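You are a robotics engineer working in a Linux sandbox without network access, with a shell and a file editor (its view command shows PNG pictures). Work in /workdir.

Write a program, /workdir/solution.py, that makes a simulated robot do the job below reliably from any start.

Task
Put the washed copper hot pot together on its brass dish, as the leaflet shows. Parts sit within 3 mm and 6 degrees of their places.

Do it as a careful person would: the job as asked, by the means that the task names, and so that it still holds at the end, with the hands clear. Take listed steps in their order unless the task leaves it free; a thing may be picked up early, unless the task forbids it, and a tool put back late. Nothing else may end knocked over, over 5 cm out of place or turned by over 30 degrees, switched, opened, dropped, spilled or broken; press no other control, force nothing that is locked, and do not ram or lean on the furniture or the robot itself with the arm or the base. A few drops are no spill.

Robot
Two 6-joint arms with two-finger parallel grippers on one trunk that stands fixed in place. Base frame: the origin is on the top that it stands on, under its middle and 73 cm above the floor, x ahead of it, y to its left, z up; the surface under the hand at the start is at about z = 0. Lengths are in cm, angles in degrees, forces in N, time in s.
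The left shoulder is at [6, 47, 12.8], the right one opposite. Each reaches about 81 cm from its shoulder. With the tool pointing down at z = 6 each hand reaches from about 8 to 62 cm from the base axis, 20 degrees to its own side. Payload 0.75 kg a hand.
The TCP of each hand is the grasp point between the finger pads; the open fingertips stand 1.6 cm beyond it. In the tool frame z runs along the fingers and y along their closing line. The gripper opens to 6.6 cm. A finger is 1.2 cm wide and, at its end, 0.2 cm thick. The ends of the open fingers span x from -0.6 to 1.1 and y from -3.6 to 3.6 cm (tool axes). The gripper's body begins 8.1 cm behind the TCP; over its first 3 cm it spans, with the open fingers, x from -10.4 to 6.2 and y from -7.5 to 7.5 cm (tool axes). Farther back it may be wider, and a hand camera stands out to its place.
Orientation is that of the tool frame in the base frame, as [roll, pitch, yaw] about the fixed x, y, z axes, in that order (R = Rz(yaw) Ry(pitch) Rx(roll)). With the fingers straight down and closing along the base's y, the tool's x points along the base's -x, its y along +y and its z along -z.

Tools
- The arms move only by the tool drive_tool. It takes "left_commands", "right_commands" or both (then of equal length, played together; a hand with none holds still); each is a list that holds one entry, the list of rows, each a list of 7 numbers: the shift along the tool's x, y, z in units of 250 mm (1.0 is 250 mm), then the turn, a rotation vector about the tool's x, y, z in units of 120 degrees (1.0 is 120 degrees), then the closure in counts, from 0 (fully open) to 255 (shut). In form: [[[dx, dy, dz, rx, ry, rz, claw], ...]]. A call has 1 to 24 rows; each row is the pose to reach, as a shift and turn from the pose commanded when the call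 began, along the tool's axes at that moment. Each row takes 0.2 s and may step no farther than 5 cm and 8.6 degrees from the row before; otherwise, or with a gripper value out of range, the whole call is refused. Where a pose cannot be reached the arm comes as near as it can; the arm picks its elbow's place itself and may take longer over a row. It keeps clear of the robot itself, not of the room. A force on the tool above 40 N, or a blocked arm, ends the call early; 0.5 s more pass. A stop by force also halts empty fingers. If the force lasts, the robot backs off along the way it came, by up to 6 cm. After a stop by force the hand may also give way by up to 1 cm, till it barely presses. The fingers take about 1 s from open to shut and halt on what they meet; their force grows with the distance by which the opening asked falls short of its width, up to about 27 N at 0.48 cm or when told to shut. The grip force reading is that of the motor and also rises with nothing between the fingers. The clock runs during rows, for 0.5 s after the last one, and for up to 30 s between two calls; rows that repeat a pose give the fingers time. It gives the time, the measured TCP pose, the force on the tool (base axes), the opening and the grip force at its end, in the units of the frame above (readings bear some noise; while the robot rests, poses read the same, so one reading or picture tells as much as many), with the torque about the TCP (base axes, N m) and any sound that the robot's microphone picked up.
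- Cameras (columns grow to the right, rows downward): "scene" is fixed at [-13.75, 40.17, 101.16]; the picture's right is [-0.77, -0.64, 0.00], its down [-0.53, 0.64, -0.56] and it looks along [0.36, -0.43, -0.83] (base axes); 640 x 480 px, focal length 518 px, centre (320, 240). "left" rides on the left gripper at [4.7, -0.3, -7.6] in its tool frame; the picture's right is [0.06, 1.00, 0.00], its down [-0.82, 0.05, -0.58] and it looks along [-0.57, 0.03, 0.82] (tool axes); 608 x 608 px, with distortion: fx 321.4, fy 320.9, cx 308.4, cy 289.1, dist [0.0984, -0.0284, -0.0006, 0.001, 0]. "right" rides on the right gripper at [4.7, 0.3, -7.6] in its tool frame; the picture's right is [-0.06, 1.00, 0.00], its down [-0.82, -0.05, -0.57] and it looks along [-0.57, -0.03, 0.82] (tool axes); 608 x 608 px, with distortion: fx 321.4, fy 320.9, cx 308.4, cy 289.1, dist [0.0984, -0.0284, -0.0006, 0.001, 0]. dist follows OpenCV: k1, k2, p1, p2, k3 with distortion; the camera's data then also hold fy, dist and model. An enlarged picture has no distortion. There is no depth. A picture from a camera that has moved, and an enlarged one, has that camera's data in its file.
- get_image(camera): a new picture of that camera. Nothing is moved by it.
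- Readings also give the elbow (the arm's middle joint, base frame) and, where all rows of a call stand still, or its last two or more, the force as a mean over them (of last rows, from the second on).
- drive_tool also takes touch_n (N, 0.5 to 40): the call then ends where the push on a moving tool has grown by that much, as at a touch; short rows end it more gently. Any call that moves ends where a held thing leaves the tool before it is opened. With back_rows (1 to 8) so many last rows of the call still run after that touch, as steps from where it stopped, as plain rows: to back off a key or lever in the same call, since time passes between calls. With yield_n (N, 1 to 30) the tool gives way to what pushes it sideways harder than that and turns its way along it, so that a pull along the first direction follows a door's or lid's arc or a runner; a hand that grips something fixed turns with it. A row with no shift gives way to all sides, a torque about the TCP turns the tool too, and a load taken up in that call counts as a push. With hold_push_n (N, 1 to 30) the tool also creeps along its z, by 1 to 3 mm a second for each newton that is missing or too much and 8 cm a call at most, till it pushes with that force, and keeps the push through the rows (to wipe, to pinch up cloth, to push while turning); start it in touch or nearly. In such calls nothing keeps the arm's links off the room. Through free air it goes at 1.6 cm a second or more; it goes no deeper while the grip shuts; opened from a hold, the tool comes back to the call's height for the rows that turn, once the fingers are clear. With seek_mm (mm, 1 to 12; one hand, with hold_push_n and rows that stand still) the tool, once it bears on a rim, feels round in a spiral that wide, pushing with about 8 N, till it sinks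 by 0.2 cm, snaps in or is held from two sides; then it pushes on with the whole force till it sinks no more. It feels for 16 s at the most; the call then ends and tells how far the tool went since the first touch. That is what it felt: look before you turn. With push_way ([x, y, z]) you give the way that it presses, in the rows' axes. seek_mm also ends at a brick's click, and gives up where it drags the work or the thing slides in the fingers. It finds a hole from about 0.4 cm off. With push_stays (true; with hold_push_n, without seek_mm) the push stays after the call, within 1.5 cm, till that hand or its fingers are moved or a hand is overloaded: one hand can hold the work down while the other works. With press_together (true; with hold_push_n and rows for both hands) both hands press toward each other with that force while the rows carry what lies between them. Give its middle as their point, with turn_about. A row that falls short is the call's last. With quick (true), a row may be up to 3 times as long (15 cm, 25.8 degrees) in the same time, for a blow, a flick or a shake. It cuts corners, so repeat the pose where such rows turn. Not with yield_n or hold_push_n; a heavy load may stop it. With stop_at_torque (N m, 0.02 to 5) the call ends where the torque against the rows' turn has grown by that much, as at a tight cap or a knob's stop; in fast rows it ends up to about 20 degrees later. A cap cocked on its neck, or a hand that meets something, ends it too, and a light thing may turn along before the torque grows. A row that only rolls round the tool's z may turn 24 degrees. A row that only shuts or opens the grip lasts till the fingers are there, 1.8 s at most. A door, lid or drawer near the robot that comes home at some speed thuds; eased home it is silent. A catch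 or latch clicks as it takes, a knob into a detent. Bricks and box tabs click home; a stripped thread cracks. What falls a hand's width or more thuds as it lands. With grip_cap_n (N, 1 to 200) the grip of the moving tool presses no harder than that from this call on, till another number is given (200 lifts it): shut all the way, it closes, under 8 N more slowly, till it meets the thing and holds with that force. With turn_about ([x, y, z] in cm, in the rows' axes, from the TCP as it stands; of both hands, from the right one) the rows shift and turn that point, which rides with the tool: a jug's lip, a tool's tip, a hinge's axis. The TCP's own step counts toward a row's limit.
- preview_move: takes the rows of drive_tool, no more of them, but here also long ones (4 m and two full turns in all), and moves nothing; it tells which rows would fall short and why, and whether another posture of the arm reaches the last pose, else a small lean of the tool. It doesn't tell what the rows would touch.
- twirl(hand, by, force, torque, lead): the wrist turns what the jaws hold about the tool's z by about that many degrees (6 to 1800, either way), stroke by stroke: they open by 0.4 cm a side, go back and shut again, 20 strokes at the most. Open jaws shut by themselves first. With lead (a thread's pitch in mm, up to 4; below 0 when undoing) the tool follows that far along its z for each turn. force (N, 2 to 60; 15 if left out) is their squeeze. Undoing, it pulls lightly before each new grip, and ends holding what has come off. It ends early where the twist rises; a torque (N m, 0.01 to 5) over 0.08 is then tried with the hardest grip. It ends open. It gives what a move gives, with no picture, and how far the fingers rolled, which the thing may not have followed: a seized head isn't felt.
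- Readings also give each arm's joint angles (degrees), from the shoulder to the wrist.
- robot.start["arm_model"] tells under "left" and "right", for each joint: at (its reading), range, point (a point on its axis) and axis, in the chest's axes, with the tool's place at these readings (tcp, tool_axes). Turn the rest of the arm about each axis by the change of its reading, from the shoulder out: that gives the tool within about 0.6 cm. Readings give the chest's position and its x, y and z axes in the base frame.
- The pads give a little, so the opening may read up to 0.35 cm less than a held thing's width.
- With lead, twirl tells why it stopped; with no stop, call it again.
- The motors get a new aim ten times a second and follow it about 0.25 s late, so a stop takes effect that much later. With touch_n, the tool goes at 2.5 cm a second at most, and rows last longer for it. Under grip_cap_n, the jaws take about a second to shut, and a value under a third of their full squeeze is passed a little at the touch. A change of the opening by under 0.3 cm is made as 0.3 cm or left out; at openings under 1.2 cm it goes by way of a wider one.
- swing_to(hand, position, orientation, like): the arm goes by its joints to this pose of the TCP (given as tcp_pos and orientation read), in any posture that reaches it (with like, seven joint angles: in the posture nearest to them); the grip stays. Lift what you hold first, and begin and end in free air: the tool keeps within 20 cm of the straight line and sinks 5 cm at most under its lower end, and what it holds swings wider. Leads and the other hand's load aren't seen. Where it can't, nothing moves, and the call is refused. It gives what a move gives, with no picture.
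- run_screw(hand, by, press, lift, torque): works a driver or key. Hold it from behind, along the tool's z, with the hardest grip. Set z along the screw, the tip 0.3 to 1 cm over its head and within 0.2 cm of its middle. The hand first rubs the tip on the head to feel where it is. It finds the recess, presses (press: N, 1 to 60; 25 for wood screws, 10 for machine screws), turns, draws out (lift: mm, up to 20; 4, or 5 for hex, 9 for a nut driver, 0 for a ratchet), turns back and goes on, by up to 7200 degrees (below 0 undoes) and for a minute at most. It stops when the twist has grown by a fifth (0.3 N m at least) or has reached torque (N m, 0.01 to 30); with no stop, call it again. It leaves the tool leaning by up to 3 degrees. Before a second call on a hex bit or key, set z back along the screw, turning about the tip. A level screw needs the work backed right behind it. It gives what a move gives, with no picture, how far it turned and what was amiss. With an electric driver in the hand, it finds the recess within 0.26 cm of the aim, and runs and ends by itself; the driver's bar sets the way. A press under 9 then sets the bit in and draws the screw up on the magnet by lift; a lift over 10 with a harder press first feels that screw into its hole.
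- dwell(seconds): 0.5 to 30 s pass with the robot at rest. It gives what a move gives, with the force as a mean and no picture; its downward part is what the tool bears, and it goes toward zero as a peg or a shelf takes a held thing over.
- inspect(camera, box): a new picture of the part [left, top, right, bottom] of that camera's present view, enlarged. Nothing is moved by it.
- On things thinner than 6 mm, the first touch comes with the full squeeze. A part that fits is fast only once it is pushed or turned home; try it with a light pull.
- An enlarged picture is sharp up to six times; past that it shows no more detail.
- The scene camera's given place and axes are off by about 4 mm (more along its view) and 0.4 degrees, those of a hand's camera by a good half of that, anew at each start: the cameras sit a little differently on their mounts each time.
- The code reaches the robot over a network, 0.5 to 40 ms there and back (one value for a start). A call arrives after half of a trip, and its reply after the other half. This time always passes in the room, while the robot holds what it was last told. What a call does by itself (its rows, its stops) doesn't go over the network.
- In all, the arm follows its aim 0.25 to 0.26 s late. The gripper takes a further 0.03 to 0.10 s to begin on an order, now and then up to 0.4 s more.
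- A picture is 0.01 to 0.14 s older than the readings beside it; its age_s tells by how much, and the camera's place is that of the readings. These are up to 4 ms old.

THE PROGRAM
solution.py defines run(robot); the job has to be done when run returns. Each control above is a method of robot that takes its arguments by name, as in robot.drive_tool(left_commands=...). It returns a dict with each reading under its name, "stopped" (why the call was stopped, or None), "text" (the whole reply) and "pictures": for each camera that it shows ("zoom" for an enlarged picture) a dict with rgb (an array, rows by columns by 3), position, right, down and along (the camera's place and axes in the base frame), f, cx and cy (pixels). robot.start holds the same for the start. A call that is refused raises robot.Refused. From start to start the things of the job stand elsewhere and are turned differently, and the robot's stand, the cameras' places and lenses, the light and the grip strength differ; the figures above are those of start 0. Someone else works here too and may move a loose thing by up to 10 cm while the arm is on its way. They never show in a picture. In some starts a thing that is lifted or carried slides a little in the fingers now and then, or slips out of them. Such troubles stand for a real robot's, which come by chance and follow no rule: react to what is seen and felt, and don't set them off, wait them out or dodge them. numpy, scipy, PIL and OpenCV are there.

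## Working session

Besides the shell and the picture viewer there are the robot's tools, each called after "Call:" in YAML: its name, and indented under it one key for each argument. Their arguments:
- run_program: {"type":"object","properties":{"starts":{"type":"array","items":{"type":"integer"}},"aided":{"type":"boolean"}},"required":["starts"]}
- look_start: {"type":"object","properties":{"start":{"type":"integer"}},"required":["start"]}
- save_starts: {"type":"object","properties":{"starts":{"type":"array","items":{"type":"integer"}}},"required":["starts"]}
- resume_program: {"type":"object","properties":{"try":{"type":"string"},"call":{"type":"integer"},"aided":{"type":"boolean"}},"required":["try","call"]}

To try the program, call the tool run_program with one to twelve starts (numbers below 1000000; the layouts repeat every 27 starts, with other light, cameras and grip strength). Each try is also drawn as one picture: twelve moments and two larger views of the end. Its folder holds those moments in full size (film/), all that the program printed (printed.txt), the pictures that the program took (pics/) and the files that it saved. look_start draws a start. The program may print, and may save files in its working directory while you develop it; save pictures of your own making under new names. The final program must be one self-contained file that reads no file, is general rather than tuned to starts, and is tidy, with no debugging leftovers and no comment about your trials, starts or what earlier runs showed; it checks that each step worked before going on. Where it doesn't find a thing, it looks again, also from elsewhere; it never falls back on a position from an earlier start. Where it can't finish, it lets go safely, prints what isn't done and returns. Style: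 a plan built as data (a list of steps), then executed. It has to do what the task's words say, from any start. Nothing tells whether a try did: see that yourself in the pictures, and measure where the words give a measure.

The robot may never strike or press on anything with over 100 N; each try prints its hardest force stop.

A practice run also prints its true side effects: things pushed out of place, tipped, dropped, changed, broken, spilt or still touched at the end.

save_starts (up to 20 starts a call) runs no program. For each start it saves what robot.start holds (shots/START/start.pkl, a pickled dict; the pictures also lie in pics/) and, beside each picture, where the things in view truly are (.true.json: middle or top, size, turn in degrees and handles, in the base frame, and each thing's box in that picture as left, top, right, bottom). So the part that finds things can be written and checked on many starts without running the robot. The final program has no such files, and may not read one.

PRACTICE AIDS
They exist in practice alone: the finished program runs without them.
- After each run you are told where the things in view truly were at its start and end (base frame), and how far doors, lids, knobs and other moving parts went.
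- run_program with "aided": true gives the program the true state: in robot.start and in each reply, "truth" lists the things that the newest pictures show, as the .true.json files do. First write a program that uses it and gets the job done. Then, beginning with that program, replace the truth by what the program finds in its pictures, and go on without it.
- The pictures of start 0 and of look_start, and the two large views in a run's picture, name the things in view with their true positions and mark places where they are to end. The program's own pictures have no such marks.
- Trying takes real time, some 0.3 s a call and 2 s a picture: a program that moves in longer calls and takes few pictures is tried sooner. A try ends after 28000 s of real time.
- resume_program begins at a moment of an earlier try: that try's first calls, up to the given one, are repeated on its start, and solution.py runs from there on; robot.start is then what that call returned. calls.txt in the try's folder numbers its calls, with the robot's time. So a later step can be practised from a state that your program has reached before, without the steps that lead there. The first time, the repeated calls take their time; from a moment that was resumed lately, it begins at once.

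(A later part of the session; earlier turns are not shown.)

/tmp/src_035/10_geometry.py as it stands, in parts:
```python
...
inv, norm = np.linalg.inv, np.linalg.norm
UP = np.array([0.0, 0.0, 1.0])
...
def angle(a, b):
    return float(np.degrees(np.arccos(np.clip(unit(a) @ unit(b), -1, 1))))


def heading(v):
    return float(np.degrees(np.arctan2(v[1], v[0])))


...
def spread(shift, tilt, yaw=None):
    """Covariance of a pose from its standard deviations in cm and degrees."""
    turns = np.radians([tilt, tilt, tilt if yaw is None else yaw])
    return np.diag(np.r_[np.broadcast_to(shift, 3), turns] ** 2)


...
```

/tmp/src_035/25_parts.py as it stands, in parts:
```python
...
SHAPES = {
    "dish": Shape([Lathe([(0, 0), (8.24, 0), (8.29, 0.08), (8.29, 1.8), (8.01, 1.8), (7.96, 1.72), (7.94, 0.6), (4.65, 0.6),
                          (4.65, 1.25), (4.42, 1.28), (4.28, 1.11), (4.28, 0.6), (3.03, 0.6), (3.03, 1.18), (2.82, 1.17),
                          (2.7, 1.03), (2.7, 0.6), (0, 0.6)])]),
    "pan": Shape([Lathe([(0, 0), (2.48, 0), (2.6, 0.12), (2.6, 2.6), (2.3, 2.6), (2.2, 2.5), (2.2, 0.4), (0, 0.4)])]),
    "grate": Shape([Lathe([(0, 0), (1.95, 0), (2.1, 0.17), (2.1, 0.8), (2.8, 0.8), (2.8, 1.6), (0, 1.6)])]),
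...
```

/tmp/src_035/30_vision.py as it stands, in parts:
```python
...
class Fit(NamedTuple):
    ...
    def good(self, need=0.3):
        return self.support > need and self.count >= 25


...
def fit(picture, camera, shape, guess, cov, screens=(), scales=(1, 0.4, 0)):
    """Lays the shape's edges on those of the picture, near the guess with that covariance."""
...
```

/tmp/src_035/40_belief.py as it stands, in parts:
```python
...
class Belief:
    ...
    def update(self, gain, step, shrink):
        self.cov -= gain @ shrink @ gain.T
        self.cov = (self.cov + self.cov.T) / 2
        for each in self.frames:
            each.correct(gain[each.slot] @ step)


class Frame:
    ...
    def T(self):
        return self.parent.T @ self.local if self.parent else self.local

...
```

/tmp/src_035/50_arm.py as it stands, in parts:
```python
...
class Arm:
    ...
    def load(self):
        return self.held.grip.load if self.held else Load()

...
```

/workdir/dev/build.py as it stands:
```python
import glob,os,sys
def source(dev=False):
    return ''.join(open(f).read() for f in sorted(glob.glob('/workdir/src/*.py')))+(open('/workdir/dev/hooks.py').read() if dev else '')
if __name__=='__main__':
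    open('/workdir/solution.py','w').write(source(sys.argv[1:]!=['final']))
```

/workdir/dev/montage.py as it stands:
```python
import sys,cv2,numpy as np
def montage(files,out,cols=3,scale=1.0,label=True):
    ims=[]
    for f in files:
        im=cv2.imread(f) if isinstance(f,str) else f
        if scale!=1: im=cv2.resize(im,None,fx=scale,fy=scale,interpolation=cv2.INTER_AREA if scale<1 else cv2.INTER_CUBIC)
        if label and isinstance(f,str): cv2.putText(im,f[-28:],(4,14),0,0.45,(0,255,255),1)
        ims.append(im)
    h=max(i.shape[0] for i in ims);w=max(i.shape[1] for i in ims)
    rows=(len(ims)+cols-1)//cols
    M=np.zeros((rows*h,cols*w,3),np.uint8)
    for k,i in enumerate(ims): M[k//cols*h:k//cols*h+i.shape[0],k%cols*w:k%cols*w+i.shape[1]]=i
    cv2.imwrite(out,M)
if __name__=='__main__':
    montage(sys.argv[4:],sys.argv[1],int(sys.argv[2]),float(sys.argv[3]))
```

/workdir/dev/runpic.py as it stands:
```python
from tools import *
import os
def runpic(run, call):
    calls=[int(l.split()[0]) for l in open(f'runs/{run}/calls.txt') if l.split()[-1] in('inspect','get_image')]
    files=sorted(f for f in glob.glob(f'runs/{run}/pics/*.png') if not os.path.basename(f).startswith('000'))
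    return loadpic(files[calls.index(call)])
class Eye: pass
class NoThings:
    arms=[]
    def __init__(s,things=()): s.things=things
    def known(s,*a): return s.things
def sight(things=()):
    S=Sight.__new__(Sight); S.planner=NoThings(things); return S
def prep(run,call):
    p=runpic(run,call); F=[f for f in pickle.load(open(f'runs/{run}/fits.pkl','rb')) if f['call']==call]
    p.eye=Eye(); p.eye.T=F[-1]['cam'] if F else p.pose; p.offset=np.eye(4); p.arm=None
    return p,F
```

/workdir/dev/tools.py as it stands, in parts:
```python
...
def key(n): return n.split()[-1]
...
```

```bash
cd /workdir && cat > dev/plumb.py <<'EOF'
from runpic import *
def scr(s):
    if isinstance(s,str): return SHAPES[s]
    o=(Block if 'planes' in s else Balls).__new__(Block if 'planes' in s else Balls); o.__dict__.update(s); return o
def collect():
    data=[]
    for d in sorted(glob.glob('runs/036_*')):
        r=d[5:]
        for rec in pickle.load(open(d+'/plumb.pkl','rb')):
            B=rec['belief'];tr={key(t['name']):np.array(t['centre'][:2]) for t in rec['truth']}
            views=[]
            for v in rec['views']:
                p=runpic(r,v['call']);cam=v['cam'];S=[(scr(s),T) for s,T in v['screens']]
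                fits={};G=np.eye(4)
                for i,n in enumerate(sorted(B,key=lambda n:-SHAPES[n.split()[0]].radius+(n[:3]=='lid')*3.5)):
                    if n in('pan','grate'): continue
                    sh=SHAPES[n.split()[0]];others=[(SHAPES[k.split()[0]],G@T) for k,T in B.items() if k!=n]
                    f=fit(p,cam,sh,G@B[n],spread(.6,1.5) if not fits else spread(.25,1),S+others)
                    if f.good():
                        if not fits: G=f.T@inv(B[n])
                        fits[n]=f
                views.append((cam,fits))
            data.append((r,rec['part'],B,tr,views))
    pickle.dump(data,open('/tmp/plumb.pkl','wb'))
if __name__=='__main__': collect()
EOF
OMP_NUM_THREADS=1 timeout 500 python3 dev/plumb.py && cat > dev/plumb2.py <<'EOF'
from tools import *
data=pickle.load(open('/tmp/plumb.pkl','rb'))
names=['pedestal','pot','pipe','damper']
for r,part,B,tr,views in data:
    if 'dish' not in tr: continue
    bel={n:(B[n]-B['dish'])[:2,3] for n in names if n in B}
    print(r[4:],part,*[f'{n[:3]} {tr[n]-tr["dish"] if n in tr else None} b{bel[n]}' for n in bel],[(round(heading(c[:3,3]-B['dish'][:3,3])),round(90-angle(c[:3,3]-B['pot'][:3,3],UP)),round(norm(c[:3,3]-B['pot'][:3,3])),len(f)) for c,f in views])
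EOF
python3 dev/plumb2.py | cut -c1-250
```

```text
start401 pedestal ped [ 0.1 -0.1] b[ 0.07 -0.05] []
start401 pot ped [0. 0.] b[ 0.02 -0.03] pot [-0.1 -0.1] b[-0.04  0.02] [(132, 42, 26, 2), (-143, 31, 26, 3)]
start401 lid 1 ped [0. 0.] b[ 0.02 -0.03] pot [-0.1 -0.1] b[-0.04  0.02] []
start401 lid 2 ped [0. 0.] b[ 0.01 -0.04] pot [-0.1 -0.1] b[-0.07 -0.03] [(132, 41, 26, 5), (-143, 32, 26, 5)]
start401 pipe ped [0. 0.] b[ 0.01 -0.04] pot [-0.1 -0.1] b[-0.07 -0.02] pip [0. 0.] b[-0.03  0.11] []
start401 damper ped [0. 0.] b[ 0.01 -0.04] pot [-0.1 -0.1] b[-0.07 -0.02] pip [-0.1  0. ] b[-0.05  0.11] dam [-0.1  0. ] b[-0.01  0.06] [(132, 38, 28, 6), (88, 38, 28, 7), (-143, 38, 29, 7), (-83, 39, 28, 6)]
start406 pedestal ped [ 0.  -0.1] b[ 0.01 -0.07] []
start406 pot ped [0.1 0. ] b[ 0.05 -0.09] pot [0.1 0. ] b[ 0.06 -0.06] [(138, 31, 26, 3), (-137, 32, 31, 3)]
start406 lid 1 ped [0.1 0. ] b[ 0.05 -0.09] pot [0.1 0. ] b[ 0.07 -0.06] []
start406 lid 2 ped [0.1 0. ] b[ 0.07 -0.07] pot [0.1 0. ] b[ 0.09 -0.05] [(137, 31, 26, 5), (-137, 32, 31, 5)]
start406 pipe ped [0.1 0. ] b[ 0.07 -0.07] pot [0.1 0. ] b[ 0.09 -0.05] pip [ 0.  -0.1] b[ 0.03 -0.06] []
start406 damper ped [0.1 0. ] b[ 0.07 -0.07] pot [0.1 0. ] b[ 0.09 -0.05] pip [ 0.  -0.1] b[ 0.01 -0.09] dam [0. 0.] b[ 0.06 -0.02] [(137, 39, 29, 6), (62, 30, 27, 7), (-137, 38, 28, 6), (-63, 30, 27, 7)]
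start417 pedestal ped [-0.1  0. ] b[-0.09 -0.02] []
start417 pot ped [0.  0.1] b[-0.07  0.01] pot [-0.1  0.2] b[-0.11  0.17] [(133, 42, 26, 3), (-137, 31, 26, 3)]
start417 lid 1 ped [0.  0.1] b[-0.07  0.01] pot [-0.1  0.2] b[-0.09  0.17] []
start417 lid 2 ped [0.  0.1] b[-0.07  0.01] pot [-0.1  0.2] b[-0.09  0.17] [(133, 41, 26, 4), (-137, 33, 26, 5)]
start417 pipe ped [0.  0.1] b[-0.07  0.01] pot [-0.1  0.2] b[-0.09  0.17] pip [-0.1  0.1] b[-0.01  0.1 ] []
start417 damper ped [0.  0.1] b[-0.07  0.  ] pot [-0.1  0.2] b[-0.09  0.17] pip [0.  0.1] b[-0.02  0.09] dam [0. 0.] b[0.04 0.04] [(133, 39, 28, 5), (74, 29, 27, 7), (-137, 38, 29, 7), (-76, 30, 28, 6)]
start419 pedestal ped [0. 0.] b[0.05 0.  ] []
start419 pot ped [0.1 0.1] b[ 0.07 -0.01] pot [0.  0.1] b[0.03 0.02] [(144, 32, 26, 3), (-132, 41, 27, 3)]
start419 lid 1 ped [0.  0.2] b[ 0.07 -0.01] pot [0.  0.1] b[0.04 0.02] []
start419 lid 2 ped [0.  0.2] b[0.05 0.  ] pot [-0.1  0.2] b[-0.    0.04] [(129, 41, 26, 5), (-132, 41, 26, 5)]
start419 pipe ped [0.  0.2] b[0.05 0.  ] pot [-0.1  0.2] b[-0.01  0.04] pip [-0.1  0.2] b[-0.07  0.07] []
start419 damper ped [0.  0.2] b[0.05 0.  ] pot [-0.1  0.2] b[-0.01  0.04] pip [-0.1  0.1] b[-0.06  0.03] dam [-0.1  0.1] b[-0.02  0.03] [(143, 40, 29, 6), (84, 39, 29, 6), (-132, 38, 28, 6), (-87, 39, 28, 7)]
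start424 pedestal ped [0.  0.1] b[-0.01  0.08] []
start424 pot ped [0.1 0. ] b[-0.    0.09] pot [0.1 0. ] b[0.04 0.06] [(139, 31, 26, 3), (-126, 31, 26, 3)]
start424 lid 1 ped [0.1 0. ] b[0.02 0.05] pot [ 0.2 -0.1] b[ 0.13 -0.01] []
start424 lid 2 ped [0.1 0. ] b[0.03 0.03] pot [ 0.2 -0.1] b[ 0.12 -0.05] [(138, 31, 26, 5), (-125, 31, 26, 5)]
start424 pipe ped [0.1 0. ] b[0.03 0.03] pot [ 0.2 -0.1] b[ 0.13 -0.05] pip [ 0.1 -0.1] b[ 0.09 -0.09] []
start424 damper ped [0.1 0. ] b[0.03 0.03] pot [ 0.2 -0.1] b[ 0.12 -0.06] pip [ 0.2 -0.2] b[ 0.09 -0.11] dam [ 0.1 -0.2] b[ 0.07 -0.11] [(138, 39, 28, 6), (64, 30, 27, 7), (-125, 37, 28, 7), (-66, 31, 28, 7)]
start425 pedestal ped [ 0.  -0.1] b[ 0.01 -0.06] []
start425 pot ped [0. 0.] b[ 0.07 -0.05] pot [0. 0.] b[ 0.08 -0.01] [(140, 30, 26, 3), (-132, 42, 27, 3)]
start425 lid 1 ped [0. 0.] b[ 0.07 -0.05] pot [0.  0.1] b[ 0.1  -0.03] []
start425 lid 2 ped [0. 0.] b[ 0.07 -0.03] pot [0.  0.1] b[0.08 0.03] [(140, 30, 25, 5), (-132, 40, 26, 5)]
start425 pipe ped [0. 0.] b[ 0.07 -0.03] pot [0.  0.1] b[0.09 0.04] pip [-0.1  0.1] b[0.01 0.11] []
start425 damper ped [0. 0.] b[ 0.07 -0.03] pot [0.  0.1] b[0.09 0.04] pip [0. 0.] b[0.04 0.1 ] dam [0. 0.] b[ 0.01 -0.  ] [(139, 39, 28, 5), (79, 30, 28, 7), (-132, 39, 28, 6), (-73, 39, 28, 7)]
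start427 pedestal ped [-0.1  0. ] b[-0.06  0.04] []
start427 pot ped [-0.1  0. ] b[-0.06  0.01] pot [-0.1  0. ] b[-0.09 -0.08] [(139, 32, 26, 3), (-144, 33, 26, 3)]
start427 lid 1 ped [-0.1  0. ] b[-0.06  0.02] pot [-0.1  0. ] b[-0.09 -0.07] []
start427 lid 2 ped [-0.1  0.1] b[-0.06  0.02] pot [-0.1  0.2] b[-0.07 -0.05] [(138, 31, 26, 5), (-144, 33, 26, 5)]
start427 pipe ped [-0.1  0.1] b[-0.05  0.02] pot [-0.1  0.2] b[-0.07 -0.04] pip [-0.1  0.3] b[-0.01  0.12] []
start427 damper ped [-0.1  0.1] b[-0.05  0.02] pot [-0.1  0.2] b[-0.08 -0.05] pip [-0.1  0.2] b[-0.02  0.07] dam [-0.1  0.3] b[-0.01  0.11] [(138, 39, 29, 6), (79, 38, 28, 7), (-143, 39, 28, 6), (-69, 29, 27, 7)]
start428 pedestal ped [-0.1  0.1] b[-0.06  0.05] []
start428 pot ped [-0.1  0. ] b[-0.04  0.05] pot [-0.2  0.1] b[-0.1   0.08] [(132, 41, 26, 2), (-142, 32, 26, 3)]
start428 lid 1 ped [-0.1  0. ] b[-0.04  0.04] pot [-0.1 -0.1] b[-0.09  0.1 ] []
start428 lid 2 ped [-0.1  0. ] b[-0.05  0.02] pot [-0.1  0. ] b[-0.11  0.01] [(132, 41, 26, 5), (-144, 32, 26, 5)]
start428 pipe ped [-0.1  0. ] b[-0.05  0.02] pot [-0.1  0. ] b[-0.12  0.  ] pip [-0.1  0. ] b[-0.08  0.06] []
start428 damper ped [-0.1  0. ] b[-0.05  0.02] pot [-0.1  0. ] b[-0.12  0.01] pip [-0.3 -0.1] b[-0.12  0.04] dam [-0.2 -0.1] b[-0.05  0.02] [(132, 38, 28, 7), (88, 38, 28, 6), (-142, 38, 29, 7), (-83, 38, 28, 6)]
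start429 pedestal ped [0. 0.] b[ 0.07 -0.03] []
start429 pot ped [0.1 0. ] b[ 0.14 -0.01] pot [0. 0.] b[ 0.06 -0.09] [(137, 29, 30, 3), (-131, 41, 26, 3)]
start429 lid 1 ped [0.1 0. ] b[ 0.14 -0.  ] pot [0.  0.1] b[ 0.1  -0.05] []
start429 lid 2 ped [0.2 0. ] b[0.14 0.  ] pot [0.1 0.1] b[ 0.09 -0.05] [(137, 30, 30, 5), (-130, 41, 26, 5)]
start429 pipe ped [0.2 0. ] b[0.14 0.02] pot [0.  0.1] b[ 0.09 -0.01] pip [ 0.  -0.1] b[ 0.07 -0.11] []
start429 damper ped [0.2 0. ] b[0.14 0.01] pot [0.1 0.1] b[0.09 0.01] pip [ 0.1 -0.1] b[ 0.08 -0.1 ] dam [ 0.  -0.1] b[ 0.02 -0.1 ] [(136, 39, 29, 6), (77, 30, 28, 7), (-131, 38, 28, 7), (-71, 30, 27, 7)]
start430 pedestal ped [0.  0.1] b[-0.02  0.06] []
start430 pot ped [0.  0.1] b[0.02 0.06] pot [0.  0.1] b[0.01 0.06] [(143, 29, 25, 3), (-141, 32, 26, 3)]
start430 lid 1 ped [0.  0.1] b[0.03 0.06] pot [0.1 0.1] b[0.06 0.05] []
start430 lid 2 ped [0.  0.1] b[0.03 0.06] pot [0.  0.1] b[0.05 0.05] [(144, 32, 26, 5), (-142, 32, 26, 5)]
start430 pipe ped [0.  0.1] b[0.02 0.06] pot [0.  0.1] b[0.04 0.05] pip [-0.1  0.1] b[-0.1   0.06] []
start430 damper ped [0.  0.1] b[0.02 0.06] pot [0.  0.1] b[0.04 0.05] pip [-0.1  0.1] b[-0.09  0.02] dam [-0.1  0. ] b[-0.06 -0.05] [(128, 39, 28, 5), (69, 29, 28, 7), (-142, 38, 28, 6), (-67, 29, 28, 7)]
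start431 pedestal ped [0.1 0.1] b[0.06 0.02] []
start431 pot ped [0.1 0.1] b[0.08 0.03] pot [0.2 0.2] b[0.09 0.01] [(135, 31, 25, 3), (-129, 41, 26, 2)]
start431 lid 1 ped [0.1 0.1] b[0.09 0.07] pot [0.2 0.2] b[0.14 0.14] []
start431 lid 2 ped [0.1 0.1] b[0.09 0.07] pot [0.1 0.2] b[0.15 0.13] [(134, 30, 26, 5), (-131, 41, 26, 5)]
start431 pipe ped [0.1 0.1] b[0.09 0.07] pot [0.1 0.2] b[0.14 0.14] pip [0.1 0.2] b[0.14 0.14] []
start431 damper ped [0.1 0.1] b[0.09 0.07] pot [0.1 0.2] b[0.14 0.14] pip [0.2 0.1] b[0.17 0.1 ] dam [0.2 0.1] b[0.16 0.07] [(135, 39, 29, 6), (75, 30, 27, 6), (-130, 38, 28, 6), (-71, 30, 27, 7)]
start432 pedestal ped [0. 0.] b[0.05 0.04] []
start432 pot ped [0.1 0. ] b[0.09 0.04] pot [ 0.  -0.1] b[ 0.04 -0.09] [(137, 30, 26, 3), (-139, 41, 26, 2)]
start432 lid 1 ped [0. 0.] b[0.09 0.04] pot [0. 0.] b[ 0.04 -0.09] []
start432 lid 2 ped [0. 0.] b[0.09 0.04] pot [0. 0.] b[ 0.04 -0.09] [(137, 31, 25, 5), (-140, 42, 26, 4)]
start432 pipe ped [0. 0.] b[0.09 0.05] pot [0. 0.] b[ 0.05 -0.06] pip [-0.1 -0.2] b[-0.04 -0.14] []
start432 damper ped [0. 0.] b[0.09 0.05] pot [0. 0.] b[ 0.05 -0.06] pip [0.  0.1] b[-0.02 -0.09] dam [0.1 0.1] b[ 0.03 -0.05] [(137, 40, 29, 6), (92, 39, 29, 6), (-140, 38, 28, 6), (-81, 38, 28, 7)]
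```

```bash
cd /workdir; ls; ls dev src; wc -l src/*.py; diff -r src /tmp/src_035 && echo same
```

```text
__pycache__
dev
pics
runs
shots
solution.py
src
start0
dev:
__pycache__
adopts.py
an1.py
an2.py
an3.py
an4.py
arm.py
armerr.pkl
armerr.py
aud.py
ba.pkl
ba1.py
ba2.pkl
ba2.py
ba3.py
ba4.py
bias1.py
build.py
cal.pkl
cal2.py
calib.py
cum.py
cycles.py
det1.py
det2.py
det3.py
det_a.pkl
det_b.pkl
ed.py
ends.py
exp1.py
exp2.py
exp_plumb.py
fing.py
fing2.py
fing3.py
fitsdb.py
handfits.py
hooks.py
hy2.py
hy3.py
hy4.py
hy5.py
hy6.py
hy7.py
hy8.py
hy9.py
jl.py
kin.py
lateral.py
leaf.png
m1.png
m2.png
m3.png
montage.py
offs.py
pickoff.py
plantest.py
plumb.py
plumb2.py
potplan.py
potreach.py
res.pkl
routedbg.py
runpic.py
seats.py
selfc.py
selfc2.py
selfc3.py
selfc4.py
show1.py
show2.py
sol.py
stress.py
stress2.py
sum.sh
t1.py
t2.py
t3.py
tools.py
truth.pkl
truthends.txt
yaw1.py
yaw2.py
yaw3.py

src:
10_geometry.py
20_shapes.py
25_parts.py
30_vision.py
35_search.py
40_belief.py
50_arm.py
60_world.py
70_sight.py
80_job.py
  101 src/10_geometry.py
  141 src/20_shapes.py
  109 src/25_parts.py
  158 src/30_vision.py
  116 src/35_search.py
   83 src/40_belief.py
  209 src/50_arm.py
  282 src/60_world.py
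  158 src/70_sight.py
  415 src/80_job.py
 1772 total
same
```

```bash
cd /workdir; cat src/80_job.py
```

```text
# ---------------------------------------------------------------- the job

TILES = [np.array([29.0, y, 0]) for y in (-52, -20, 12, 44)]
SPOTS = [np.array([x, y, 0.0]) for x, y in ((30, 38), (30, -38), (22, 10), (22, -10), (42, 18), (42, -18), (14, 28), (14, -28),
                                            (42, 52), (42, -52), (18, -62), (18, 62))]
SLIDE = spread(0.5, 7)
NUDGE = spread((0.9, 0.9, 0.15), 3, 6)
PATIENCE = 7


class Job:
    def __init__(self, robot):
        belief = Belief()
        self.arms = [Arm(robot, belief, side) for side in ("left", "right")]
        self.things = {name: Thing(belief, name) for name in ["dish"] + [step.part for step in PLAN]}
        self.planner = Planner(self.arms, self.things)
        self.sight = Sight(robot, belief, self.planner)
        self.built, self.uncalibrated = [], list(self.arms)

    # moving about

    def nearest(self, point):
        return sorted(self.arms, key=lambda arm: norm(arm.shoulder[:3, 3] - point))

    def travel(self, arm, goal):
        arm.follow(self.planner.route(arm, goal))

    def park(self, arm):
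        home = pose(DOWN, arm.shoulder[:3, 3] + [21, 0, 13])
        if norm(arm.tool.T[:3, 3] - home[:3, 3]) > 3:
            self.travel(arm, home)

    def rise(self, arm, height):
        """Lifts the hand straight up, as far as it reaches."""
        poses = arm.line(shifted(arm.tool.T, height * UP), 0.2)
        q = arm.solve(poses)
        within = np.isfinite(arm.strain(q))
        beyond = np.maximum.accumulate(~within & np.maximum.accumulate(within) | arm.overstretched(q))
        if not beyond[0]:
            arm.follow(poses[~beyond])

    def face(self, arm, target, distance, elevation, screens, baseline=None):
        """Brings an empty hand's camera to look at the target. Returns whether there was a way."""
        for tool in self.planner.vantages(arm, target, distance, elevation, screens, baseline)[:4]:
            try:
                route = self.planner.route(arm, tool)
            except Trouble:
                continue
            arm.follow(route)
            arm.grip(OPEN)
            return True
        return False

    # finding things

    def overlook(self, arm, spot, elevation=55):
        """A picture of a spot from well above it, taken into the belief; none if the arm finds no way."""
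        self.park(self.planner.other(arm))
        if not self.face(arm, spot, 40, elevation, []):
            return []
        picture = self.sight.snap(arm)
        self.sight.review(picture)
        return [picture]

    def confirm(self, thing):
        """Looks from close by at a part that only the scene camera has shown."""
        pictures = self.overlook(self.nearest(thing.middle)[0], thing.middle)
        if pictures and not thing.checked:
            self.lose(thing)
        self.sight.discover(pictures)

    def survey(self):
        """Checks that the loose things lie where they did, and searches for those that do not."""
        for arm in self.arms:
            self.park(arm)
        pictures = [self.sight.snap(None, tile, 32) for tile in TILES]
        fits = [self.sight.review(picture, *self.stack()[1:], learn=False) for picture in pictures]
        for thing in self.planner.known():
            own = [each[thing] for each in fits if thing in each]
            if any(found.good() for found in own):
                thing.in_scene = thing.in_scene or any(found.good(0.45) and found.share > 0.8 for found in own)
            elif thing.in_scene and any(found.share > 0.8 for found in own):
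                thing.known = False
        self.sight.discover(pictures)
        while self.uncalibrated and self.things["dish"].known:
            self.sight.discover(self.overlook(self.uncalibrated[0], self.things["dish"].T[:3, 3]))
            self.uncalibrated.pop(0)
        for thing in self.planner.known():
            if thing.known and not thing.checked:
                self.confirm(thing)
        for thing in self.planner.lost():
            if thing.last is not None:
                self.search_near(thing)
        for spot, far in [(spot, far) for far in (False, True) for spot in SPOTS]:
            if self.planner.lost():
                pictures = self.overlook(self.arms[int(spot[1] < 0) ^ far], spot)
                for fallen in (False, True)[:1 + any(thing.last is not None for thing in self.planner.lost())]:
                    self.sight.discover(pictures, fallen=fallen)
        missing = self.planner.lost()
        if missing:
            self.sight.vacant = []
            for thing in self.planner.known(*self.stack()):
                self.lose(thing)
            raise Trouble("not found: " + ", ".join(thing.name for thing in missing))

    def search_near(self, thing):
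        """Looks round the place where a thing was last, from both sides; a dropped one may lie on the stack."""
        place = thing.last * [1, 1, 0]
        floors = [0.6] + thing.dropped * [self.top(each) for each in self.stack() if each.kind in ("dish", "grate", "lid")]
        for arm in self.nearest(place):
            pictures = [] if thing.known else self.overlook(arm, place)
            for fallen, floor in product((False, True)[:1 + thing.dropped], floors):
                area = around(place, 30) if floor < BOARD else around(self.things["dish"].middle, 8)
                self.sight.discover(pictures, floor, fallen, area)

    def lose(self, thing, dropped=False):
        thing.known, thing.dropped = False, dropped
        thing.reset(thing.T, spread(1, 1))

    # checking the stack

    def stack(self):
        return [self.things["dish"]] + [self.things[step.part] for step in self.built]

    @staticmethod
    def top(thing):
        return thing.T[2, 3] + thing.shape.lathes[0].profile[:, 1].max()

    def seat(self, step):
        return self.things[step.on].T @ pose(about(2, step.yaw or 0), step.rise * UP)

    def misfit(self, step):
        """How far the part is from its seat: sideways, and in height or tilt at its rim."""
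        thing = self.things[step.part]
        miss = inv(self.seat(step)) @ thing.T
        aside = norm(miss[:2, 3]) + (0 if step.yaw is None else 0.3 * thing.shape.radius * abs(miss[1, 0]))
        return aside, abs(miss[2, 3]) + thing.shape.radius * np.radians(angle(miss[:3, 2], UP))

    def sits(self, step):
        aside, height = self.misfit(step)
        return aside < 0.3 and height < 0.3 + 0.01 * self.things[step.part].shape.radius

    def watch(self, arms, step):
        """Measures a part against the stack with those arms' cameras. Returns the stacked parts found missing."""
        thing, base, dish = self.things[step.part], self.things[step.on], self.things["dish"]
        centre = (thing.middle + base.middle) / 2
        radius = max(each.shape.span + norm(each.middle - centre) for each in (thing, base))
        thing.loosen(spread(0.1, 1.2))
        dish.loosen(spread((0.05, 0.05, 0), 0, 0.3))
        marks = sorted((each for each in self.stack() if each is not thing), key=lambda each: (each is not base, -each.core))
        fits, part_seen, need = {each: [] for each in marks}, False, LOOKS[thing.kind].faint
        for arm in arms:
            picture = self.sight.snap(arm, centre, radius)
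            for each in marks:
                fits[each].append(self.sight.track(picture, each))
            part_seen |= self.sight.track(picture, thing, None if part_seen else SLIDE, need).good(need)
        if not any(found.good() for own in fits.values() for found in own):
            self.lose(dish)
            raise Trouble(f"the {base.name} is not where it was")
        if not part_seen:
            if not any(arm.held is thing for arm in self.arms):
                self.lose(thing, dropped=True)
            raise Trouble(f"the {thing.name} was not seen over its seat")
        return [each for each, own in fits.items()
                if any(found.share > 0.45 for found in own) and not any(found.good(0.15) for found in own)]

    def strike_off(self, gone):
        """Takes parts that have left their seats off the list of those done."""
        for step in list(self.built):
            thing = self.things[step.part]
            if thing in gone and not any(other.on == step.part for other in self.built):
                print(f"Setback: the {thing.name} has left its seat.")
                self.built.remove(step)
                self.lose(thing, dropped=True)

    def gauge_pot(self):
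        """Finds from above how the seated pot is turned, since the lids meet along its handles."""
        pot = self.things["pot"]
        lidded = any(thing.parent is pot for thing in self.things.values())
        for elevation, arm in product((60, 80, 45), self.nearest(pot.middle)):
            self.park(self.planner.other(arm))
            if self.face(arm, pot.middle, 32, elevation, [], pot.T[:3, 0]):
                picture = self.sight.snap(arm, pot.middle, pot.shape.span + 2)
                if self.sight.track(picture, pot, NUDGE).good() and self.sight.gauge(picture, pot, 5 * lidded) or lidded:
                    return
        raise Trouble("the pot's handles were not seen")

    # handling parts

    def spot(self, arm, thing):
        picture, before = self.sight.snap(arm), thing.T
        thing.loosen(spread(0.15, 1.5))
        if not self.sight.track(picture, thing, NUDGE).good():
            self.lose(thing)
            self.sight.discover([picture], fallen=True, allowed=around(thing.middle, 4))
            self.sight.vacant += [thing.middle] * (not thing.known)
            raise Trouble(f"the {thing.name} is not where it was")
        self.sight.review(picture, thing)
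        if angle(before[:3, 0], thing.T[:3, 0]) > 20:
            raise Trouble(f"the {thing.name} is turned otherwise than it seemed")

    def pick(self, arm, thing, grasp):
        grip, tool = thing.grip, thing.T @ grasp
        clear = (thing.shape.skin[:, 2].max() - grip.low + 1.3) * UP
        self.planner.tried.append((arm, tool))
        self.park(self.planner.other(arm))
        self.travel(arm, self.planner.hover(arm, thing, tool, clear[2]))
        arm.grip(OPEN)
        self.spot(arm, thing)
        for _ in range(3):
            above = shifted(thing.T @ grasp, clear)
            arm.settle(above, within=0.2)
            self.spot(arm, thing)
            if norm(shifted(thing.T @ grasp, clear)[:3, 3] - above[:3, 3]) < 0.5:
                break
        arm.grip(grip.room)
        tool = thing.T @ grasp
        arm.settle(shifted(tool, clear), within=0.2)
        arm.glide(tool, 0.12)
        if arm.height_over(tool) < 0.95:
            arm.settle(tool, within=0.13, tries=2)
        if arm.height_over(tool) < 0.5:
            arm.grip(0)
        if not arm.holds(thing):
            arm.grip(grip.room)
            self.lose(thing)
            raise Trouble(f"the fingers did not close on the {thing.name}")
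        thing.reset(inv(grasp), spread(0.2, 3), arm.tool)
        arm.held, thing.in_scene = thing, False
        self.rise(arm, 3)
        arm.settle(shifted(tool, 3 * UP), within=0.4)

    def place(self, arm, step, seat):
        """Lowers the held part into its seat, a pose in the frame of the part below, and checks that it sits."""
        thing, base, helper = self.things[step.part], self.things[step.on], self.planner.other(arm)
        wide, high, low = step.aside, step.high, step.low

        def tool(aside, up):
            T = base.T @ seat @ pose(p=(0, aside, up)) @ inv(thing.local)
            q = arm.solve(T)
            if np.isinf(arm.strain(q)) or arm.overstretched(q):
                raise Trouble(f"the {thing.name} cannot be brought to its seat in this grip")
            return T

        def align():
            for _ in range(4):
                arm.settle(tool(0, low), thing.local[:3, 3])
                self.watch(eyes, step)
                miss = apply(tool(0, low) @ thing.local, thing.shape.skin) - apply(thing.T, thing.shape.skin)
                if norm(miss[:, :2], axis=1).max() < 0.2 and abs(miss[:, 2]).max() < 0.45:
                    return

        self.travel(arm, tool(wide, high))
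        target = (base.T @ seat)[:3, 3] + UP
        screens = [screen for screen in self.sight.screens(helper, thing, *self.stack()) if not isinstance(screen[0], Block)]
        eyes = [helper] * self.face(helper, target, 24, 28, screens, unit(arm.camera.T[:3, 3] - target)) + [arm]
        self.watch(eyes, step)
        arm.settle(tool(wide, high), thing.local[:3, 3], within=0.2)
        arm.glide(tool(wide / 3, low + 1), 0.25)
        for _ in range(5):
            align()
            heights = [np.inf]
            for push in 0.25, 0.7, 1.2:
                arm.glide(shifted(tool(0, 0), -push * UP), 0.06)
                heights.append(arm.height_over(tool(0, 0)))
                if not 0.15 < heights[-1] < heights[-2] - 0.04:
                    break
            self.watch(eyes, step)
            if self.misfit(step)[1] < 0.3 + 0.02 * thing.shape.radius:
                break
            slope = (inv(base.T) @ thing.T)[2, 0]
            if step.yaw is not None and abs(slope) > 0.055:
                base.spin(1.3 * np.sign(slope))     # a lid's raised corner lies on a tab of the pot
            else:
                seat[:2, 3] -= 0.11 * unit((inv(base.T) @ thing.T)[:2, 3])
            arm.glide(tool(0, low), 0.15)
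        else:
            raise Trouble(f"the {thing.name} did not go down into its seat")
        self.centre(arm, step, eyes, shifted(tool(0, 0), -0.1 * UP))
        self.release(arm, base)
        for _ in range(2):
            gone = self.watch(eyes, step)
            if self.sits(step):
                local = pose(about(2, heading(thing.local[:3, 0])), (*thing.local[:2, 3], step.rise))
                thing.reset(local, spread((0.04, 0.04, 0.04), 0.25, 0.5), base)
                self.built.append(step)
                return self.strike_off(gone)
        raise Trouble(f"the {thing.name} does not sit right")

    def centre(self, arm, step, eyes, tool):
        """Eases a part that is down in its seat toward the dish's axis, so that the seats' play does not add up."""
        for _ in range(2):
            seat, axis, at = (T[:3, 3] * [1, 1, 0] for T in (self.seat(step), self.things["dish"].T, arm.held.T))
            miss = seat + unit(axis - seat) * min(norm(axis - seat), 0.12) - at
            if norm(miss) < 0.12:
                return
            tool = shifted(tool, 0.8 * miss)
            arm.glide(tool, 0.06)
            self.watch(eyes, step)

    def set_down(self, arm, goal):
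        thing = arm.held
        self.travel(arm, shifted(goal, 3 * UP) @ inv(thing.local))
        picture = self.sight.snap(arm)
        self.sight.track(picture, thing, SLIDE)
        self.sight.review(picture, thing)
        arm.settle(shifted(goal, 1.5 * UP) @ inv(thing.local), thing.local[:3, 3], within=0.3)
        arm.glide(shifted(goal, -0.8 * UP) @ inv(thing.local), 0.1)
        self.release(arm, None)

    def release(self, arm, base):
        thing, arm.held = arm.held, None
        thing.reset(inv(base.T) @ thing.T if base else thing.T, spread(0.15, 2) if base else spread(0.5, 3), base)
        arm.grip(thing.grip.room)
        self.rise(arm, thing.shape.skin[:, 2].max() - thing.grip.low + 2)
        arm.grip(OPEN)

    def let_go(self, arm):
        """Lowers what is held onto whatever lies beneath it."""
        drops = np.outer(np.arange(0, 40, 0.2), UP)
        skins = apply(arm.held.T, arm.held.shape.skin) - drops[:, None]
        touching = clearance(skins, self.planner.obstacles(arm.held)).min(axis=1) < 0.3
        try:
            arm.glide(shifted(arm.tool.T, -drops[touching.argmax()]), 0.1)
        finally:
            self.release(arm, None)

    def match_lids(self, step):
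        """Gives each lid the side of the pot that is easier for it."""
        first, second = self.things["lid 1"], self.things["lid 2"]
        sources = [self.planner.source_costs(lid) for lid in (first, second)]
        seats = [self.planner.seat_costs(first, step, self.seat(step) @ pose(about(2, yaw))) for yaw in (0, 180)]
        costs = np.minimum([[self.planner.transfer_cost(source, seat) for seat in seats] for source in sources], 200)
        if np.trace(costs[::-1]) < np.trace(costs):
            first.name, second.name = second.name, first.name
            self.things.update({lid.name: lid for lid in (first, second)})

    def assemble(self, step):
        if step.yaw is not None:
            self.gauge_pot()
            if not any(self.things[name].parent for name in ("lid 1", "lid 2")):
                self.match_lids(step)
        thing = self.things[step.part]
        for _ in range(3):
            leg = self.planner.leg(thing, step, self.seat(step))
            if leg is None:
                self.sight.vacant.append(thing.middle)
                self.lose(thing)
                raise Trouble(f"no arm can move the {thing.name} from where it seems to lie")
            arm, grasp, goal, final = leg
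            seat = inv(self.things[step.on].T) @ goal
            self.pick(arm, thing, grasp)
            if final:
                return self.place(arm, step, seat)
            self.set_down(arm, goal)
        raise Trouble(f"found no grip to bring the {thing.name} to its seat")

    def recover(self):
        """Frees both hands: what is still held is set down on the board."""
        for arm in self.arms:
            if arm.held and not arm.holds(arm.held):
                self.lose(arm.held, dropped=True)
                arm.held = None
            if arm.held:
                self.rise(arm, 3.5)
                self.set_down(arm, self.planner.resting_place(arm))
            else:
                arm.grip(max(arm.opening, 2))
                if self.planner.hemmed_in(arm):
                    self.rise(arm, 6)
                arm.grip(OPEN)

    def execute(self, plan):
        """Works through the steps, and after a setback frees the hands, looks again and tries anew."""
        self.planner.setbacks = 0
        while self.planner.setbacks < PATIENCE and len(self.built) < len(plan):
            try:
                if self.planner.setbacks:
                    self.recover()
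                self.survey()
                self.assemble(next(step for step in plan if step not in self.built))
                self.planner.setbacks, self.planner.tried, self.sight.vacant = 0, [], []
            except SETBACKS as trouble:
                print(f"Setback: {trouble}.")
                self.planner.setbacks += 1
        return [step for step in plan if step not in self.built]

    def leave(self):
        """Frees the hands and takes them away from the work."""
        for attempt in range(6):
            try:
                for arm in self.arms:
                    if arm.held and attempt > 2:
                        self.let_go(arm)
                if self.planner.setbacks:
                    self.recover()
                for arm in self.arms:
                    self.park(arm)
                return
            except SETBACKS as trouble:
                print(f"Setback: {trouble}.")
                self.planner.setbacks += 1
        print("Not done: the hands are not back at rest.")


def run(robot):
    job = Job(robot)
    undone = job.execute(PLAN)
    job.leave()
    for step in undone:
        print(f"Not done: the {step.part} is not on the {step.on}.")
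    if not undone:
        print("The hot pot stands assembled on its dish.")
```

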